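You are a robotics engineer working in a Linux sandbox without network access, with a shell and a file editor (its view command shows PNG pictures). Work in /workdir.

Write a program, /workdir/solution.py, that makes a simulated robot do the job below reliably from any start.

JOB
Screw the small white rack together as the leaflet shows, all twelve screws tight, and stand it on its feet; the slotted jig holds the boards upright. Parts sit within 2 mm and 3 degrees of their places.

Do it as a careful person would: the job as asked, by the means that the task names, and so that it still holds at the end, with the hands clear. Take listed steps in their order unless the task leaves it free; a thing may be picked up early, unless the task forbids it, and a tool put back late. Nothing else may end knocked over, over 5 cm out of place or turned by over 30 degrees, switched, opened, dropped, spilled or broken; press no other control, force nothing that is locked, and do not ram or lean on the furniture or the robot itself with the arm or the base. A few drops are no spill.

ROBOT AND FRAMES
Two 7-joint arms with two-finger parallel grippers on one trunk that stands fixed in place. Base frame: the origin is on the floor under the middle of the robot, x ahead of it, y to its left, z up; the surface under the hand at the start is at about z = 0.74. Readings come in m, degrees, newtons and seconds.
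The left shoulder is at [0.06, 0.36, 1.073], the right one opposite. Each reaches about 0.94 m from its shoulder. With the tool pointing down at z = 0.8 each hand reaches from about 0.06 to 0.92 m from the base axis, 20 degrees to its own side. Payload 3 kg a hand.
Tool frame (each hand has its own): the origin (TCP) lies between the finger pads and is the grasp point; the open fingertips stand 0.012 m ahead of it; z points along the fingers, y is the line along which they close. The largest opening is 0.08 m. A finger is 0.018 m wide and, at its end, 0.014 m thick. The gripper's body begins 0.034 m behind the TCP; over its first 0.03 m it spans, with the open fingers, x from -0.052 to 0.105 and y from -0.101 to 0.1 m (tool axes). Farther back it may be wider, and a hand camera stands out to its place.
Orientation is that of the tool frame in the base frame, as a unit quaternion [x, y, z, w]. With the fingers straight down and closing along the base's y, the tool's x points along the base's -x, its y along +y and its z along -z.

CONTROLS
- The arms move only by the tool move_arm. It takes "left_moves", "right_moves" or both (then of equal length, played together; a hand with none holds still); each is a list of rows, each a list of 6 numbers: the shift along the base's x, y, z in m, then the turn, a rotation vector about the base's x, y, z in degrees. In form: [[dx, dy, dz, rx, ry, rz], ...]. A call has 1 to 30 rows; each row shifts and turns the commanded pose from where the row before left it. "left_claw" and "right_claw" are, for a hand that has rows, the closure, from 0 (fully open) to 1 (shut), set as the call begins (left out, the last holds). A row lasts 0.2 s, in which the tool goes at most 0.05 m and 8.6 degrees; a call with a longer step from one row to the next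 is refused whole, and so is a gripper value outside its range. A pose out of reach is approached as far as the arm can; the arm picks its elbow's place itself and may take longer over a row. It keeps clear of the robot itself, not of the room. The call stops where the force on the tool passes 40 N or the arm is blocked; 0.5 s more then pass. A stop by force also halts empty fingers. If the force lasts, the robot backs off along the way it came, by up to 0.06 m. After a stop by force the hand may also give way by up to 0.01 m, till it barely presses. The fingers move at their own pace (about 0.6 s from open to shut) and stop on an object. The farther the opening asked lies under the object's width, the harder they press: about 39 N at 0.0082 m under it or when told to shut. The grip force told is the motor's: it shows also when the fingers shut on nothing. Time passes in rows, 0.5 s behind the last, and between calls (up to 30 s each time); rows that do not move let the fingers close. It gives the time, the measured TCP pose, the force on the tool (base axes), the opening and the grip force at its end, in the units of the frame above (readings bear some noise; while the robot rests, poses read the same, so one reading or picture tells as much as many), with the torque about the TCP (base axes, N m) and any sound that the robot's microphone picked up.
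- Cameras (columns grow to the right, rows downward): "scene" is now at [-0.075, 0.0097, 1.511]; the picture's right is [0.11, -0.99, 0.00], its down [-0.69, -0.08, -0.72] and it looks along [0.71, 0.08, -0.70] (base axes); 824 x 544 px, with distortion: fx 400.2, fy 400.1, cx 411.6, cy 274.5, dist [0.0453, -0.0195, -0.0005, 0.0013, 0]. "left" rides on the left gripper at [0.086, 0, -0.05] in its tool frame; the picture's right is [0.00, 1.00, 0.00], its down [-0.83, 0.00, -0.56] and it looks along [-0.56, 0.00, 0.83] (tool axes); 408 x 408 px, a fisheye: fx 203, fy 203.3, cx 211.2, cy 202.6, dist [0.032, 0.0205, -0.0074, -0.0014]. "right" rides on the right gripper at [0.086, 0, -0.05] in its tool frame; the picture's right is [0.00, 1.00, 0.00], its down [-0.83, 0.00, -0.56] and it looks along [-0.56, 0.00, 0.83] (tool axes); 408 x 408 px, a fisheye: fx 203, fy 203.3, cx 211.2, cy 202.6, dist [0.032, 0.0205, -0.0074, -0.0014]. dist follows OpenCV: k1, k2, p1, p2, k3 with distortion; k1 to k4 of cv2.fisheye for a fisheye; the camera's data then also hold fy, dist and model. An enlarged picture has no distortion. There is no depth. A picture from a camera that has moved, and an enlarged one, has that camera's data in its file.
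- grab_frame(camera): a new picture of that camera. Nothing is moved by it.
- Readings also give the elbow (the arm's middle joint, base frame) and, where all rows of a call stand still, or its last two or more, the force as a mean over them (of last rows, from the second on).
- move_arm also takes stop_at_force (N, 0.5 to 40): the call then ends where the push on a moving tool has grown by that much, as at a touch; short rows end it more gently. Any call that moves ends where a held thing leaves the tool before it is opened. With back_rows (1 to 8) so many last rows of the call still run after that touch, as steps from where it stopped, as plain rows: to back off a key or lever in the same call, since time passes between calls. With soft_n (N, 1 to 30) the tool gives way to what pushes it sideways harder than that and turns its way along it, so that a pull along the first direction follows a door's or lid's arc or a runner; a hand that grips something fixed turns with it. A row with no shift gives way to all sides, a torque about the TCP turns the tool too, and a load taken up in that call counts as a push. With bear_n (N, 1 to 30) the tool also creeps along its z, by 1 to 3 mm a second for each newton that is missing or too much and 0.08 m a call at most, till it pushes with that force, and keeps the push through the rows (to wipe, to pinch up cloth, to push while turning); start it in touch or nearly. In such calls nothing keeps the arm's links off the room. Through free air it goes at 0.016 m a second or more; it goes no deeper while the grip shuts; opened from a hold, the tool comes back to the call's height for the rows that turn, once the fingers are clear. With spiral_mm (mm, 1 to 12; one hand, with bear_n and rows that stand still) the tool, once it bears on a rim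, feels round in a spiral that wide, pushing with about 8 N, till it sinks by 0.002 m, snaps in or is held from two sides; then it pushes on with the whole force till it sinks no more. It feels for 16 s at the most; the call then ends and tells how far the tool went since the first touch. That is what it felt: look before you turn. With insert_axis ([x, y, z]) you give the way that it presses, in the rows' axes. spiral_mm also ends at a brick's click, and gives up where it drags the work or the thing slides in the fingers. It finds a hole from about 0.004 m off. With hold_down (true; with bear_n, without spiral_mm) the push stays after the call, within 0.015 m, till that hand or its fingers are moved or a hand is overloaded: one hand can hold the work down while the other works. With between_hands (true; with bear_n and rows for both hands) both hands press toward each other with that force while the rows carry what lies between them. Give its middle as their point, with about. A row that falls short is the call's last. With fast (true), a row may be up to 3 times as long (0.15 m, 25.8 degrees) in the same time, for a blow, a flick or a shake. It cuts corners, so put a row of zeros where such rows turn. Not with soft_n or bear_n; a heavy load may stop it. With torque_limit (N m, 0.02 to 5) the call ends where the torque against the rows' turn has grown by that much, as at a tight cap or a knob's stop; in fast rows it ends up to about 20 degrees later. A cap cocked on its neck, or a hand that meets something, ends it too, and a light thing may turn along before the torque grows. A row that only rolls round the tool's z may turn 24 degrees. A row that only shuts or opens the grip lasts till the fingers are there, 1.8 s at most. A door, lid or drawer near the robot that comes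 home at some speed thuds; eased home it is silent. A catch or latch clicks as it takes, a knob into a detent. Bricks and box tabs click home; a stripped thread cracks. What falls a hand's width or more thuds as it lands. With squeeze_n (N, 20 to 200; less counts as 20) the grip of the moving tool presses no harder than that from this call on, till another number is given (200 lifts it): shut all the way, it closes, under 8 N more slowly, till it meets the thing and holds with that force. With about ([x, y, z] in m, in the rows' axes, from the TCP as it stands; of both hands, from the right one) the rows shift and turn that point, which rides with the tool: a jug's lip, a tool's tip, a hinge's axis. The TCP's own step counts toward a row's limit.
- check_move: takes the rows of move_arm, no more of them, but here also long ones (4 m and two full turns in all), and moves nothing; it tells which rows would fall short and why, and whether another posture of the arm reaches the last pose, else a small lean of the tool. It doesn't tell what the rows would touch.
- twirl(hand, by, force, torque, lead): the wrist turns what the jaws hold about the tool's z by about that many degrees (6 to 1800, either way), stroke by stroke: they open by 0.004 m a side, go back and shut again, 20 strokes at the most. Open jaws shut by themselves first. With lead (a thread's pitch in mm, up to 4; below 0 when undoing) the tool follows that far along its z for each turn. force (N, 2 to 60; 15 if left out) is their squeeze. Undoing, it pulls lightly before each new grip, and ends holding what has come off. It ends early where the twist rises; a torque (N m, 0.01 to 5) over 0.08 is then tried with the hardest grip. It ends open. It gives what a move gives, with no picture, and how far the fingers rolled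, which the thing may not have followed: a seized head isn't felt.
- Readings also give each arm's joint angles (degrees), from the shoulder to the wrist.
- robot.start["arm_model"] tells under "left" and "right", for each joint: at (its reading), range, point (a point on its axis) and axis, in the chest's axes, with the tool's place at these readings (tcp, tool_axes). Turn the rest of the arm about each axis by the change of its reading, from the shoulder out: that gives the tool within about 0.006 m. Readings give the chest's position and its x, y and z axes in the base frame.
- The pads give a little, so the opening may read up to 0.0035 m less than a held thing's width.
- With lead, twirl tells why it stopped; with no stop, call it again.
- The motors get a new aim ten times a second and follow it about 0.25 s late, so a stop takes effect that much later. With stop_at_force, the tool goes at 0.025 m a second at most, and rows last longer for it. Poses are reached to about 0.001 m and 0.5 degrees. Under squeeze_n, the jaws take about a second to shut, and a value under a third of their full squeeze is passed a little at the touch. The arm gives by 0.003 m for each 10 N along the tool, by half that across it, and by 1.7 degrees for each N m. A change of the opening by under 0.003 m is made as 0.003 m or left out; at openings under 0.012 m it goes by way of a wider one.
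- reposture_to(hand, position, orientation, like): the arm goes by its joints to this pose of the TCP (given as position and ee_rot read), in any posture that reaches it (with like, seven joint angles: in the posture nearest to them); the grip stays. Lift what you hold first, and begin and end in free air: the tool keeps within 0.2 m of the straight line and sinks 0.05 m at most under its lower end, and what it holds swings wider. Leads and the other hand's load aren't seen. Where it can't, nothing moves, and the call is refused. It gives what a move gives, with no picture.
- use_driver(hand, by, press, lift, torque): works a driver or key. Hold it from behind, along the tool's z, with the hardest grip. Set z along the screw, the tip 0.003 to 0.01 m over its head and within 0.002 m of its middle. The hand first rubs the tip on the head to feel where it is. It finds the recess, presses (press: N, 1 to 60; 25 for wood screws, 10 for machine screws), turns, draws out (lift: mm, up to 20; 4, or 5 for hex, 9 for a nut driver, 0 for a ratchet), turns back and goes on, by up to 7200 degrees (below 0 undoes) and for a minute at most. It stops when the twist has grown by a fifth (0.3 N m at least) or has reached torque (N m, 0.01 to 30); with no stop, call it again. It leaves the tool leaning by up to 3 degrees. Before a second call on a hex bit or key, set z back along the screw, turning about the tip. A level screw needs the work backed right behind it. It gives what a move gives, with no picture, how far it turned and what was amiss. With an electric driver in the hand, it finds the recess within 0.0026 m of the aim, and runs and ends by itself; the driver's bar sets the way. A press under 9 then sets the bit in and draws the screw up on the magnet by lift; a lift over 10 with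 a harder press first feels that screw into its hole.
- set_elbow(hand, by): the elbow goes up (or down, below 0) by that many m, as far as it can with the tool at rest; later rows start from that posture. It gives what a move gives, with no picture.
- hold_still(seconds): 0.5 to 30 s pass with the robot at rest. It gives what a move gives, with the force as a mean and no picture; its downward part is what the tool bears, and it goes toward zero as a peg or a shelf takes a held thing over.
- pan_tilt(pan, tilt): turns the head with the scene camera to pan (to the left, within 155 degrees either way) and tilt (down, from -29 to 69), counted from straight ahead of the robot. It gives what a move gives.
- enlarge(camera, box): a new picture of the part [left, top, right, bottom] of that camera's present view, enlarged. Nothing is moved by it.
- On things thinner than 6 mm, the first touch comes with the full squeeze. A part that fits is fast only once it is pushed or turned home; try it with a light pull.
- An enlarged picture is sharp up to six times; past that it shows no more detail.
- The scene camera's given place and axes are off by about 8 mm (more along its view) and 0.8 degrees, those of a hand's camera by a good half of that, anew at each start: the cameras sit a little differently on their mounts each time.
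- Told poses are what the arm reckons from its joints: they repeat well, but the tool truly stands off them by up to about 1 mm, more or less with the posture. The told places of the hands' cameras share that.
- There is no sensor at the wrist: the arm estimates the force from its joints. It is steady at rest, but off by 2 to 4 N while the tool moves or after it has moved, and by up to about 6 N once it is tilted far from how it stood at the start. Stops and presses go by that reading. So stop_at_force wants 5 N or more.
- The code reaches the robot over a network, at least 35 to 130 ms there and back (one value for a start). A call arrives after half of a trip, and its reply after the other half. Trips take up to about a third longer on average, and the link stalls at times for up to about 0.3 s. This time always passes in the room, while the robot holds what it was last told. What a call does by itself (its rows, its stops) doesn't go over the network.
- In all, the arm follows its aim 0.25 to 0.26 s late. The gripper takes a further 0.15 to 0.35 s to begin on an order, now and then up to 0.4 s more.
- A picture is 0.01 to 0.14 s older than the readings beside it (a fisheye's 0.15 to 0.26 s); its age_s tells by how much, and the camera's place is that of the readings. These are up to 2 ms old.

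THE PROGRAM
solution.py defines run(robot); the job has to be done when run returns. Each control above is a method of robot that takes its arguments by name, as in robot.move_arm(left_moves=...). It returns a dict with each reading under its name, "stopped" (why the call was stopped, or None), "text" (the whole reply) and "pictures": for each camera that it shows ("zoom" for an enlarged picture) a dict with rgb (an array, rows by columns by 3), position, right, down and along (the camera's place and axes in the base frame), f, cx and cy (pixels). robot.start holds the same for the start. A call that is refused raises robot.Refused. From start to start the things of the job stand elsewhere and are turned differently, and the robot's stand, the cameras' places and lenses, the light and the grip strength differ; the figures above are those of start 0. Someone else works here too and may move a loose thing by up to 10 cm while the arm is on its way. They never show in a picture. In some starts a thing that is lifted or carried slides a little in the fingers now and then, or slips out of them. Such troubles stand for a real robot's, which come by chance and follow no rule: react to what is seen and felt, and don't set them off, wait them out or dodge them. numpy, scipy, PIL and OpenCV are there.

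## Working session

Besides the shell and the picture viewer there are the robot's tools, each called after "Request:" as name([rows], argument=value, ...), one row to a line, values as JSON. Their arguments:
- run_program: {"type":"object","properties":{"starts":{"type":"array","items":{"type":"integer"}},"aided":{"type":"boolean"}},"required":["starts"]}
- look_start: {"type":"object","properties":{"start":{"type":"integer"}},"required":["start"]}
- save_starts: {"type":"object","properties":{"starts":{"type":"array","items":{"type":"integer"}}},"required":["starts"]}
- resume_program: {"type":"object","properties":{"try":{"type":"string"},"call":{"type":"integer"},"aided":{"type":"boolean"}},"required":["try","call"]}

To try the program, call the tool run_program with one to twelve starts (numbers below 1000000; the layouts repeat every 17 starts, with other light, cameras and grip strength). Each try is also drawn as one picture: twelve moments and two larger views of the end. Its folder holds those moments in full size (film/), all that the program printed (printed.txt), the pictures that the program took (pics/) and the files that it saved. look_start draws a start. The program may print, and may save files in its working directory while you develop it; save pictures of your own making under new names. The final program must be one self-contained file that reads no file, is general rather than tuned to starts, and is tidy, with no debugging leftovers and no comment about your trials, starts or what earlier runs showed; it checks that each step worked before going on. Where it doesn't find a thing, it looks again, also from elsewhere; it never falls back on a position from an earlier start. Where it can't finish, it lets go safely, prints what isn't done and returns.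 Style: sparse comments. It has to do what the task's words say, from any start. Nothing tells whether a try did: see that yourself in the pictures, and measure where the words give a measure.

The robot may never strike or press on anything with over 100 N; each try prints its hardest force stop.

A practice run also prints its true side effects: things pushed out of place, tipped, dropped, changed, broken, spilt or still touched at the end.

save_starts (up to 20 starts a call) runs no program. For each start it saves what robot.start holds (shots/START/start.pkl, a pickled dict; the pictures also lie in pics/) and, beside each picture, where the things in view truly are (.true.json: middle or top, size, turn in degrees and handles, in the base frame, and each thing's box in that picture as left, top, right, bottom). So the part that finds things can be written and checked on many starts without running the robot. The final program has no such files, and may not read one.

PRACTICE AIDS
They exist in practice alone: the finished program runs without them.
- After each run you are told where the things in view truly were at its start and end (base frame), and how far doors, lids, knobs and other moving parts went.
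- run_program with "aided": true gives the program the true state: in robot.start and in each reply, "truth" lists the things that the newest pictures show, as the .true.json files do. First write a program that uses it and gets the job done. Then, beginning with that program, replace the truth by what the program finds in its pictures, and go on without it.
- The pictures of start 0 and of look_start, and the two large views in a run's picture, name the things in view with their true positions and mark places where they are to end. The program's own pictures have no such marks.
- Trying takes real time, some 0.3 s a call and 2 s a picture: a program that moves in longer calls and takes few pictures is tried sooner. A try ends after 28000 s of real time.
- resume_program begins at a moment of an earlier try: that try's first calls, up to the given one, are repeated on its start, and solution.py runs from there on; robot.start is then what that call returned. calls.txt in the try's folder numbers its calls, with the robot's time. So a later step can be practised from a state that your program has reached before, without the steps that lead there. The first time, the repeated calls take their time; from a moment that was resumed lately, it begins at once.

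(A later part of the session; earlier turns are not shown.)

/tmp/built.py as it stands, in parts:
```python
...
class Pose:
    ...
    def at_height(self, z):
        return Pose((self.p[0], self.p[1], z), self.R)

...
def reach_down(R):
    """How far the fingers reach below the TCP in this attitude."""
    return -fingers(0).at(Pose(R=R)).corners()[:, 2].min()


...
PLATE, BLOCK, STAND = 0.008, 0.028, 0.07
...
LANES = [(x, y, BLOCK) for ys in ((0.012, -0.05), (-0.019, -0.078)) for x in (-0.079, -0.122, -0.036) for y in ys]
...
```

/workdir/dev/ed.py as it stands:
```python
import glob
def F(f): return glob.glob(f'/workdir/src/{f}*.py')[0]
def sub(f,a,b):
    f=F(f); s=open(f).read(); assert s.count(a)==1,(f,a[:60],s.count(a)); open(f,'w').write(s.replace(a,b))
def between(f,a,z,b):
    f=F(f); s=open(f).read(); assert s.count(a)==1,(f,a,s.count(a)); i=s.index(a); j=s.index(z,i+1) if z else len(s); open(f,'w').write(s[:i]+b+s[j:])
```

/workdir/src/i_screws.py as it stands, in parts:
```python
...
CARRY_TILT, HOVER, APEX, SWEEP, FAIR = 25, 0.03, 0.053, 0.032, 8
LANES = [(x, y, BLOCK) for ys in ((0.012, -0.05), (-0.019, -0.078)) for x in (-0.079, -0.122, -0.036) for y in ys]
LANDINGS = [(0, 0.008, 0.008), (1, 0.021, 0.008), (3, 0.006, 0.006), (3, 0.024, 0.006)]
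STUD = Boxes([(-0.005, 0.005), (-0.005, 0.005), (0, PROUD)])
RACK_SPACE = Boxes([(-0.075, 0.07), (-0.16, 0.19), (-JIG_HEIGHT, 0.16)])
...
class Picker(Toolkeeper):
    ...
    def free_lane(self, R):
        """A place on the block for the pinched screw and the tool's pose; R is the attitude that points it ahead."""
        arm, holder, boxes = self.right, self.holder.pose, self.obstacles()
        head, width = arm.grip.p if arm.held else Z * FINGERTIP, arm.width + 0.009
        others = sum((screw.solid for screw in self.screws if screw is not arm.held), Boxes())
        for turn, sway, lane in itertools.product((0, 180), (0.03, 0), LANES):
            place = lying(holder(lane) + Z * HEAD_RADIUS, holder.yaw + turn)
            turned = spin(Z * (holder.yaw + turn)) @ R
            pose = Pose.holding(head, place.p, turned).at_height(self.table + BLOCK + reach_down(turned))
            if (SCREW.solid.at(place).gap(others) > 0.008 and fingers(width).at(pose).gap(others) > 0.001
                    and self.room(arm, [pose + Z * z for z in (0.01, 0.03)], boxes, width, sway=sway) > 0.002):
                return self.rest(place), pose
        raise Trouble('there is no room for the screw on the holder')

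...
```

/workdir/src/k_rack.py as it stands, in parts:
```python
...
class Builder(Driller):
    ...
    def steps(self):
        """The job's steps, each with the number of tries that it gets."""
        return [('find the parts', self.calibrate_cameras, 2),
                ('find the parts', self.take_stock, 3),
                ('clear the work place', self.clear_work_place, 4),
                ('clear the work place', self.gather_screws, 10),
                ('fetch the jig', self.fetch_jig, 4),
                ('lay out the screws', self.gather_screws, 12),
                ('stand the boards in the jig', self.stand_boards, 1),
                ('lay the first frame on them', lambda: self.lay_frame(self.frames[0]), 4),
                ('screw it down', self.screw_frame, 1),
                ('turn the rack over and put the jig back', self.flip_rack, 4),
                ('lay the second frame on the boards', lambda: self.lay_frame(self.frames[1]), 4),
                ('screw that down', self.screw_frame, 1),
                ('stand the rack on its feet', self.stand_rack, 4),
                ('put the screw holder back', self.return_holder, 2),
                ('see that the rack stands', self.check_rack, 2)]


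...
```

Request:
run_program(starts=[94,104,105,106,107,108,109,110,111,112,113,114], aided=true)

```text
start 94: the program ran to its end; ended at 1844 s after 1377 calls; force stops 1, the hardest at 40 N; side effects: none; picture: runs/058_start94/film.png
truly, at the start (base frame, m): small ladder frame middle [0.664, 0.064, 0.747], turned 93.0 degrees; small shelf board middle [0.79, 0.51, 0.795], turned 0.0 degrees; small shelf board middle [0.79, 0.46, 0.795], turned 0.0 degrees; small shelf board middle [0.79, 0.41, 0.795], turned 0.0 degrees; small ladder frame middle [0.79, 0.303, 0.765], turned 0.0 degrees; electric cross screwdriver middle [0.872, -0.206, 0.901], turned -90.0 degrees; cross screwdriver middle [0.874, -0.295, 0.843], turned -90.0 degrees; screw holder middle [0.78, -0.25, 0.775], turned -90.0 degrees; way bar (green end pushed in: it drives in; red: o middle [0.867, -0.206, 0.85], slid to 0.005 (shut -0.005, open 0.005); slotted jig middle [0.858, 0.061, 0.76], turned -95.0 degrees
truly, at the end (base frame, m): small ladder frame middle [0.675, -0.041, 0.895], turned 90.0 degrees; small shelf board middle [0.675, 0.052, 0.975], turned 90.0 degrees; small shelf board middle [0.675, 0.051, 0.875], turned 90.0 degrees; small shelf board middle [0.675, 0.051, 0.775], turned 90.0 degrees; small ladder frame middle [0.675, 0.143, 0.895], turned 101.0 degrees; desk fan speed dial middle [0.35, -0.745, 0.997], turned to 0.0 degrees (shut 0.0, open 120.0); desk fan middle [0.35, -0.815, 1.149], turned -180.0 degrees
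truly, parts that move: way bar (green end pushed in: it drives in; red: o slides from -5 (shut) to 5 (open) mm: 5 at the start, 5 to 5 on the way, 5 at the end; desk fan speed dial turns from 0 (shut) to 120 (open) degrees: 0 at the start, 0 to 0 on the way, 0 at the end; electric cross screwdriver shaft turns from 0 (shut) to 360 (open) degrees: -0.1 at the start, -33477.9 to -0.1 on the way, -33477.9 at the end
DONE

start 104: the program ran to its end; ended at 2083 s after 1329 calls; force stops 0; side effects: none; picture: runs/058_start104/film.png
truly, at the start (base frame, m): small ladder frame middle [0.695, 0.1, 0.747], turned -90.0 degrees; small shelf board middle [0.804, 0.564, 0.795], turned -6.0 degrees; small shelf board middle [0.799, 0.514, 0.795], turned -6.0 degrees; small shelf board middle [0.793, 0.464, 0.795], turned -6.0 degrees; small ladder frame middle [0.782, 0.358, 0.765], turned -6.0 degrees; electric cross screwdriver middle [0.872, -0.156, 0.901], turned -90.0 degrees; cross screwdriver middle [0.874, -0.245, 0.843], turned -90.0 degrees; way bar (green end pushed in: it drives in; red: o middle [0.867, -0.156, 0.85], slid to 0.005 (shut -0.005, open 0.005); screw holder middle [0.78, -0.2, 0.775], turned -90.0 degrees
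truly, at the end (base frame, m): small ladder frame middle [0.672, 0.004, 0.895], turned 92.0 degrees; small shelf board middle [0.672, 0.096, 0.975], turned 90.0 degrees; small shelf board middle [0.672, 0.096, 0.875], turned 90.0 degrees; small shelf board middle [0.672, 0.096, 0.775], turned 90.0 degrees; small ladder frame middle [0.672, 0.188, 0.895], turned 36.0 degrees; desk fan speed dial middle [0.35, -0.695, 0.997], turned to 0.0 degrees (shut 0.0, open 120.0); desk fan middle [0.35, -0.765, 1.149], turned -180.0 degrees; desk fan vanes middle [0.35, -0.723, 1.215], turned to 0.0 degrees (shut 0.0, open 180.0); top white chest drawer middle [0.15, -0.695, 0.81], slid to 0.0 (shut 0.0, open 0.343)
truly, parts that move: way bar (green end pushed in: it drives in; red: o slides from -5 (shut) to 5 (open) mm: 5 at the start, 5 to 5 on the way, 5 at the end; desk fan speed dial turns from 0 (shut) to 120 (open) degrees: 0 at the start, 0 to 0 on the way, 0 at the end; top white chest drawer slides from 0 (shut) to 343 (open) mm: 0 at the start, 0 to 0 on the way, 0 at the end; electric cross screwdriver shaft turns from 0 (shut) to 360 (open) degrees: -0.1 at the start, -35278.2 to -0.1 on the way, -35278.2 at the end; desk fan vanes turns from 0 (shut) to 180 (open) degrees: 0 at the start, 0 to 0 on the way, 0 at the end
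DONE

start 105: the program ran to its end; ended at 1884 s after 1367 calls; force stops 0; side effects: none; picture: runs/058_start105/film.png
truly, at the start (base frame, m): small ladder frame middle [0.645, -0.05, 0.747], turned -90.0 degrees; small shelf board middle [0.717, 0.403, 0.795], turned 0.0 degrees; small shelf board middle [0.717, 0.353, 0.795], turned 0.0 degrees; small shelf board middle [0.717, 0.303, 0.795], turned 0.0 degrees; small ladder frame middle [0.716, 0.196, 0.765], turned 0.0 degrees; desk fan speed dial middle [0.3, -0.845, 0.997], turned to 0.0 degrees (shut 0.0, open 120.0); desk fan middle [0.3, -0.915, 1.149], turned -180.0 degrees; top white chest drawer middle [0.1, -0.845, 0.81], slid to 0.0 (shut 0.0, open 0.343); slotted jig middle [0.797, -0.038, 0.76], turned -90.0 degrees; shelf board insert middle [0.717, 0.278, 0.755], turned -90.0 degrees
truly, at the end (base frame, m): small ladder frame middle [0.627, -0.145, 0.895], turned 92.0 degrees; small shelf board middle [0.627, -0.053, 0.975], turned 90.0 degrees; small shelf board middle [0.627, -0.053, 0.875], turned 90.0 degrees; small shelf board middle [0.627, -0.053, 0.775], turned 90.0 degrees; small ladder frame middle [0.627, 0.039, 0.895], turned 55.0 degrees; cross screwdriver middle [0.817, -0.393, 0.843], turned -89.0 degrees; screw holder middle [0.724, -0.351, 0.775], turned -89.0 degrees; electric cross screwdriver middle [0.82, -0.305, 0.901], turned -89.0 degrees
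truly, parts that move: desk fan speed dial turns from 0 (shut) to 120 (open) degrees: 0 at the start, 0 to 0 on the way, 0 at the end; top white chest drawer slides from 0 (shut) to 343 (open) mm: 0 at the start, 0 to 0 on the way, 0 at the end; way bar (green end pushed in: it drives in; red: o slides from -5 (shut) to 5 (open) mm: 5 at the start, 5 to 5 on the way, 5 at the end; electric cross screwdriver shaft turns from 0 (shut) to 360 (open) degrees: -0.1 at the start, -32556.7 to -0.1 on the way, -32556.7 at the end
DONE

start 106: the program ran to its end; ended at 2000 s after 1366 calls; force stops 0; side effects: none; picture: runs/058_start106/film.png
truly, at the start (base frame, m): small ladder frame middle [0.695, 0.0, 0.747], turned -90.0 degrees; small shelf board middle [0.802, 0.468, 0.795], turned -3.0 degrees; small shelf board middle [0.799, 0.418, 0.795], turned -3.0 degrees; small shelf board middle [0.796, 0.368, 0.795], turned -3.0 degrees; small ladder frame middle [0.79, 0.261, 0.765], turned -3.0 degrees; black screw middle [0.635, -0.403, 0.743], turned 162.0 degrees; electric cross screwdriver middle [0.872, -0.256, 0.901], turned -90.0 degrees; way bar (green end pushed in: it drives in; red: o middle [0.867, -0.256, 0.85], slid to 0.005 (shut -0.005, open 0.005); cross screwdriver middle [0.874, -0.345, 0.843], turned -90.0 degrees; screw holder middle [0.78, -0.3, 0.775], turned -90.0 degrees; shelf board insert middle [0.795, 0.343, 0.755], turned -93.0 degrees; slotted jig middle [0.843, 0.027, 0.76], turned -89.0 degrees
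truly, at the end (base frame, m): small ladder frame middle [0.675, -0.088, 0.895], turned 89.0 degrees; small shelf board middle [0.675, 0.004, 0.975], turned 90.0 degrees; small shelf board middle [0.675, 0.004, 0.875], turned 90.0 degrees; small shelf board middle [0.675, 0.003, 0.775], turned 90.0 degrees; small ladder frame middle [0.675, 0.096, 0.895], turned 131.0 degrees; black screw middle [0.703, 0.088, 0.975], turned 180.0 degrees; desk fan middle [0.35, -0.865, 1.149], turned -180.0 degrees
truly, parts that move: way bar (green end pushed in: it drives in; red: o slides from -5 (shut) to 5 (open) mm: 5 at the start, 5 to 5 on the way, 5 at the end; electric cross screwdriver shaft turns from 0 (shut) to 360 (open) degrees: -0.1 at the start, -38743.4 to -0.1 on the way, -38743.4 at the end
DONE

start 107: the program ran to its end; ended at 2185 s after 1567 calls; force stops 0; side effects: none; picture: runs/058_start107/film.png
truly, at the start (base frame, m): small ladder frame middle [0.695, 0.05, 0.747], turned -90.0 degrees; small shelf board middle [0.782, 0.514, 0.795], turned -2.0 degrees; small shelf board middle [0.78, 0.464, 0.795], turned -2.0 degrees; small shelf board middle [0.778, 0.414, 0.795], turned -2.0 degrees; small ladder frame middle [0.774, 0.307, 0.765], turned -2.0 degrees; electric cross screwdriver middle [0.872, -0.206, 0.901], turned -90.0 degrees
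truly, at the end (base frame, m): small ladder frame middle [0.673, -0.042, 0.895], turned 92.0 degrees; small shelf board middle [0.673, 0.05, 0.975], turned 90.0 degrees; small shelf board middle [0.673, 0.05, 0.875], turned 90.0 degrees; small shelf board middle [0.673, 0.05, 0.775], turned 90.0 degrees; small ladder frame middle [0.673, 0.142, 0.895], turned 12.0 degrees; desk fan speed dial middle [0.35, -0.745, 0.997], turned to 0.0 degrees (shut 0.0, open 120.0); desk fan middle [0.35, -0.815, 1.149], turned -180.0 degrees
truly, parts that move: desk fan speed dial turns from 0 (shut) to 120 (open) degrees: 0 at the start, 0 to 0 on the way, 0 at the end; way bar (green end pushed in: it drives in; red: o slides from -5 (shut) to 5 (open) mm: 5 at the start, 5 to 5 on the way, 5 at the end; electric cross screwdriver shaft turns from 0 (shut) to 360 (open) degrees: -0.1 at the start, -41118.8 to -0.1 on the way, -41118.8 at the end
DONE

start 108: the program ran to its end; ended at 554 s after 375 calls; force stops 0; side effects: dr wood1 is still touched; picture: runs/058_start108/film.png
truly, at the start (base frame, m): small ladder frame middle [0.672, 0.048, 0.747], turned -90.0 degrees; small shelf board middle [0.767, 0.519, 0.795], turned 4.0 degrees; small shelf board middle [0.771, 0.47, 0.795], turned 4.0 degrees; small shelf board middle [0.774, 0.42, 0.795], turned 4.0 degrees; small ladder frame middle [0.781, 0.313, 0.765], turned 4.0 degrees; screw holder middle [0.78, -0.25, 0.775], turned -90.0 degrees; electric cross screwdriver middle [0.872, -0.206, 0.901], turned -90.0 degrees; cross screwdriver middle [0.874, -0.295, 0.843], turned -90.0 degrees; way bar (green end pushed in: it drives in; red: o middle [0.867, -0.206, 0.85], slid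 to 0.005 (shut -0.005, open 0.005)
truly, at the end (base frame, m): small ladder frame middle [0.78, 0.314, 0.779], turned 4.0 degrees; small shelf board middle [0.767, 0.519, 0.795], turned 4.0 degrees; small shelf board middle [0.771, 0.47, 0.795], turned 4.0 degrees; small shelf board middle [0.774, 0.42, 0.795], turned 4.0 degrees; small ladder frame middle [0.781, 0.313, 0.765], turned 4.0 degrees; black screw middle [0.796, -0.167, 0.807], turned 16.0 degrees; black screw middle [0.759, -0.233, 0.77], turned -45.0 degrees; black screw middle [0.722, -0.299, 0.77], turned 77.0 degrees; black screw middle [0.806, -0.312, 0.751], turned -160.0 degrees; black screw middle [0.673, -0.333, 0.77], turned 84.0 degrees; black screw middle [0.675, -0.303, 0.77], turned 73.0 degrees; black screw middle [0.711, -0.32, 0.763], turned -89.0 degrees; black screw middle [0.692, -0.24, 0.77], turned -90.0 degrees; black screw middle [0.674, -0.261, 0.77], turned -50.0 degrees; black screw middle [0.718, -0.272, 0.77], turned -72.0 degrees; way bar (green end pushed in: it drives in; red: o middle [0.866, -0.206, 0.85], slid to 0.005 (shut -0.005, open 0.005)
truly, parts that move: way bar (green end pushed in: it drives in; red: o slides from -5 (shut) to 5 (open) mm: 5 at the start, 5 to 5 on the way, 5 at the end; desk fan speed dial turns from 0 (shut) to 120 (open) degrees: 0 at the start, 0 to 0 on the way, 0 at the end; electric cross screwdriver shaft turns from 0 (shut) to 360 (open) degrees: -0.1 at the start, -35.8 to -0.1 on the way, -35.8 at the end
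Traceback (most recent call last):
  File "solution.py", line 2728, in guarded
    try: f()
         ~^^
  File "solution.py", line 2743, in go
    j.persist(step,tries=tries)
    ~~~~~~~~~^^^^^^^^^^^^^^^^^^
  File "solution.py", line 1186, in persist
    raise Failure(trouble) from None
<run_path>.Failure: there is no room for the screw on the holder

start 109: the program ran to its end; ended at 1818 s after 1323 calls; force stops 0; side effects: none; picture: runs/058_start109/film.png
truly, at the start (base frame, m): small ladder frame middle [0.722, 0.014, 0.747], turned 79.0 degrees; small shelf board middle [0.842, 0.465, 0.795], turned -2.0 degrees; small shelf board middle [0.84, 0.415, 0.795], turned -2.0 degrees; small shelf board middle [0.838, 0.365, 0.795], turned -2.0 degrees; small ladder frame middle [0.876, 0.261, 0.765], turned -177.0 degrees; black screw middle [0.681, -0.185, 0.743], turned -136.0 degrees; shelf board insert middle [0.838, 0.34, 0.755], turned -92.0 degrees; slotted jig middle [0.89, 0.005, 0.76], turned -89.0 degrees; screw holder middle [0.83, -0.3, 0.775], turned -90.0 degrees; desk fan speed dial middle [0.4, -0.795, 0.997], turned to 0.0 degrees (shut 0.0, open 120.0); cross screwdriver middle [0.924, -0.345, 0.843], turned -90.0 degrees; electric cross screwdriver middle [0.922, -0.256, 0.901], turned -90.0 degrees
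truly, at the end (base frame, m): small ladder frame middle [0.722, -0.087, 0.895], turned 90.0 degrees; small shelf board middle [0.722, 0.005, 0.975], turned 90.0 degrees; small shelf board middle [0.722, 0.005, 0.875], turned 90.0 degrees; small shelf board middle [0.722, 0.005, 0.775], turned 90.0 degrees; small ladder frame middle [0.722, 0.097, 0.895], turned 94.0 degrees; black screw middle [0.694, -0.079, 0.775], turned -180.0 degrees; desk fan middle [0.4, -0.865, 1.149], turned -180.0 degrees
truly, parts that move: desk fan speed dial turns from 0 (shut) to 120 (open) degrees: 0 at the start, 0 to 0 on the way, 0 at the end; way bar (green end pushed in: it drives in; red: o slides from -5 (shut) to 5 (open) mm: 5 at the start, 5 to 5 on the way, 5 at the end; electric cross screwdriver shaft turns from 0 (shut) to 360 (open) degrees: -0.1 at the start, -32761 to -0.1 on the way, -32761 at the end
DONE

start 110: the program ran to its end; ended at 1970 s after 1418 calls; force stops 2, the hardest at 50 N; side effects: none; picture: runs/058_start110/film.png
truly, at the start (base frame, m): small ladder frame middle [0.637, -0.01, 0.747], turned 86.0 degrees; small shelf board middle [0.735, 0.438, 0.795], turned -1.0 degrees; small shelf board middle [0.734, 0.388, 0.795], turned -1.0 degrees; small shelf board middle [0.733, 0.338, 0.795], turned -1.0 degrees; small ladder frame middle [0.731, 0.231, 0.765], turned -1.0 degrees; black screw middle [0.557, -0.261, 0.743], turned 163.0 degrees; black screw middle [0.586, -0.408, 0.743], turned 67.0 degrees; cross screwdriver middle [0.824, -0.345, 0.843], turned -90.0 degrees; electric cross screwdriver middle [0.822, -0.256, 0.901], turned -90.0 degrees; screw holder middle [0.73, -0.3, 0.775], turned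 -90.0 degrees; way bar (green end pushed in: it drives in; red: o middle [0.817, -0.256, 0.85], slid to 0.005 (shut -0.005, open 0.005)
truly, at the end (base frame, m): small ladder frame middle [0.623, -0.099, 0.895], turned 91.0 degrees; small shelf board middle [0.623, -0.007, 0.975], turned 90.0 degrees; small shelf board middle [0.623, -0.007, 0.875], turned 90.0 degrees; small shelf board middle [0.623, -0.007, 0.775], turned 90.0 degrees; small ladder frame middle [0.623, 0.085, 0.895], turned 80.0 degrees; desk fan middle [0.3, -0.865, 1.149], turned -180.0 degrees
truly, parts that move: way bar (green end pushed in: it drives in; red: o slides from -5 (shut) to 5 (open) mm: 5 at the start, 5 to 5 on the way, 5 at the end; electric cross screwdriver shaft turns from 0 (shut) to 360 (open) degrees: -0.1 at the start, -33848.5 to -0.1 on the way, -33848.5 at the end
DONE

start 111: the program ran to its end; ended at 2110 s after 1446 calls; force stops 1, the hardest at 40 N; side effects: none; picture: runs/058_start111/film.png
truly, at the start (base frame, m): small ladder frame middle [0.664, 0.064, 0.747], turned 93.0 degrees; small shelf board middle [0.79, 0.51, 0.795], turned 0.0 degrees; small shelf board middle [0.79, 0.46, 0.795], turned 0.0 degrees; small shelf board middle [0.79, 0.41, 0.795], turned 0.0 degrees; small ladder frame middle [0.79, 0.303, 0.765], turned 0.0 degrees; shelf board insert middle [0.79, 0.385, 0.755], turned -90.0 degrees; slotted jig middle [0.858, 0.061, 0.76], turned -95.0 degrees; electric cross screwdriver middle [0.872, -0.206, 0.901], turned -90.0 degrees
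truly, at the end (base frame, m): small ladder frame middle [0.671, -0.043, 0.895], turned 142.0 degrees; small shelf board middle [0.671, 0.049, 0.975], turned 90.0 degrees; small shelf board middle [0.671, 0.049, 0.875], turned 90.0 degrees; small shelf board middle [0.671, 0.049, 0.775], turned 90.0 degrees; small ladder frame middle [0.671, 0.141, 0.895], turned 14.0 degrees; desk fan middle [0.35, -0.815, 1.149], turned -180.0 degrees
truly, parts that move: way bar (green end pushed in: it drives in; red: o slides from -5 (shut) to 5 (open) mm: 5 at the start, 5 to 5 on the way, 5 at the end; electric cross screwdriver shaft turns from 0 (shut) to 360 (open) degrees: -0.1 at the start, -32787.4 to -0.1 on the way, -32787.4 at the end
DONE

start 112: the program ran to its end; ended at 1988 s after 1493 calls; force stops 1, the hardest at 40 N; side effects: none; picture: runs/058_start112/film.png
truly, at the start (base frame, m): small ladder frame middle [0.645, 0.0, 0.747], turned -90.0 degrees; small shelf board middle [0.712, 0.47, 0.795], turned 0.0 degrees; small shelf board middle [0.712, 0.42, 0.795], turned 0.0 degrees; small shelf board middle [0.712, 0.37, 0.795], turned 0.0 degrees; small ladder frame middle [0.713, 0.263, 0.765], turned 0.0 degrees; black screw middle [0.589, -0.195, 0.743], turned -160.0 degrees; black screw middle [0.623, -0.187, 0.743], turned -175.0 degrees; electric cross screwdriver middle [0.822, -0.256, 0.901], turned -90.0 degrees; way bar (green end pushed in: it drives in; red: o middle [0.817, -0.256, 0.85], slid to 0.005 (shut -0.005, open 0.005); cross screwdriver middle [0.824, -0.345, 0.843], turned -90.0 degrees; screw holder middle [0.73, -0.3, 0.775], turned -90.0 degrees; electric cross screwdriver shaft middle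 [0.823, -0.255, 0.797], turned to -0.1 degrees (shut 0.0, open 360.0); slotted jig middle [0.803, -0.024, 0.76], turned -95.0 degrees; shelf board insert middle [0.712, 0.345, 0.755], turned -90.0 degrees
truly, at the end (base frame, m): small ladder frame middle [0.623, -0.09, 0.895], turned 93.0 degrees; small shelf board middle [0.623, 0.002, 0.975], turned 90.0 degrees; small shelf board middle [0.623, 0.002, 0.875], turned 90.0 degrees; small shelf board middle [0.623, 0.002, 0.775], turned 90.0 degrees; small ladder frame middle [0.623, 0.094, 0.895], turned 79.0 degrees; black screw middle [0.65, -0.082, 0.875], turned 180.0 degrees; black screw middle [0.651, -0.082, 0.975], turned 0.0 degrees
truly, parts that move: way bar (green end pushed in: it drives in; red: o slides from -5 (shut) to 5 (open) mm: 5 at the start, 5 to 5 on the way, 5 at the end; electric cross screwdriver shaft turns from 0 (shut) to 360 (open) degrees: -0.1 at the start, -38976.6 to -0.1 on the way, -38976.6 at the end
DONE

start 113: the program ran to its end; ended at 1926 s after 1431 calls; force stops 0; side effects: none; picture: runs/058_start113/film.png
truly, at the start (base frame, m): small ladder frame middle [0.695, 0.0, 0.747], turned -90.0 degrees; small shelf board middle [0.793, 0.453, 0.795], turned -2.0 degrees; small shelf board middle [0.791, 0.403, 0.795], turned -2.0 degrees; small shelf board middle [0.79, 0.353, 0.795], turned -2.0 degrees; small ladder frame middle [0.752, 0.241, 0.764], turned 10.0 degrees; black screw middle [0.637, -0.194, 0.743], turned -97.0 degrees; electric cross screwdriver middle [0.872, -0.256, 0.901], turned -90.0 degrees; screw holder middle [0.78, -0.3, 0.775], turned -90.0 degrees; cross screwdriver middle [0.874, -0.345,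 0.843], turned -90.0 degrees; way bar (green end pushed in: it drives in; red: o middle [0.867, -0.256, 0.85], slid to 0.005 (shut -0.005, open 0.005); electric cross screwdriver shaft middle [0.873, -0.255, 0.797], turned to -0.1 degrees (shut 0.0, open 360.0); shelf board insert middle [0.789, 0.328, 0.755], turned -92.0 degrees
truly, at the end (base frame, m): small ladder frame middle [0.672, -0.097, 0.895], turned 89.0 degrees; small shelf board middle [0.672, -0.005, 0.975], turned 90.0 degrees; small shelf board middle [0.672, -0.005, 0.875], turned 90.0 degrees; small shelf board middle [0.672, -0.005, 0.775], turned 90.0 degrees; small ladder frame middle [0.672, 0.087, 0.895], turned 111.0 degrees; black screw middle [0.7, -0.089, 0.875], turned -180.0 degrees; desk fan middle [0.35, -0.865, 1.149], turned -180.0 degrees
truly, parts that move: way bar (green end pushed in: it drives in; red: o slides from -5 (shut) to 5 (open) mm: 5 at the start, 5 to 5 on the way, 5 at the end; electric cross screwdriver shaft turns from 0 (shut) to 360 (open) degrees: -0.1 at the start, -32615.8 to -0.1 on the way, -32615.8 at the end
DONE

start 114: the program ran to its end; ended at 1923 s after 1412 calls; force stops 1, the hardest at 40 N; side effects: none; picture: runs/058_start114/film.png
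truly, at the start (base frame, m): small ladder frame middle [0.645, 0.0, 0.747], turned -90.0 degrees; small shelf board middle [0.734, 0.46, 0.795], turned -5.0 degrees; small shelf board middle [0.73, 0.41, 0.795], turned -5.0 degrees; small shelf board middle [0.726, 0.36, 0.795], turned -5.0 degrees; small ladder frame middle [0.756, 0.26, 0.765], turned 173.0 degrees; black screw middle [0.658, -0.412, 0.743], turned 173.0 degrees; black screw middle [0.612, -0.407, 0.743], turned -170.0 degrees; cross screwdriver middle [0.824, -0.345, 0.843], turned -90.0 degrees; electric cross screwdriver middle [0.822, -0.256, 0.901], turned -90.0 degrees; screw holder middle [0.73, -0.3, 0.775], turned -90.0 degrees; way bar (green end pushed in: it drives in; red: o middle [0.817, -0.256, 0.85], slid to 0.005 (shut -0.005, open 0.005); slotted jig middle [0.795, -0.003, 0.76], turned -93.0 degrees; shelf board insert middle [0.723, 0.335, 0.755], turned -95.0 degrees
truly, at the end (base frame, m): small ladder frame middle [0.621, -0.094, 0.895], turned 90.0 degrees; small shelf board middle [0.62, -0.002, 0.975], turned 90.0 degrees; small shelf board middle [0.62, -0.002, 0.875], turned 90.0 degrees; small shelf board middle [0.62, -0.002, 0.775], turned 90.0 degrees; small ladder frame middle [0.62, 0.09, 0.895], turned 90.0 degrees
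truly, parts that move: way bar (green end pushed in: it drives in; red: o slides from -5 (shut) to 5 (open) mm: 5 at the start, 5 to 5 on the way, 5 at the end; electric cross screwdriver shaft turns from 0 (shut) to 360 (open) degrees: -0.1 at the start, -39482.3 to -0.1 on the way, -39482.3 at the end
DONE
```

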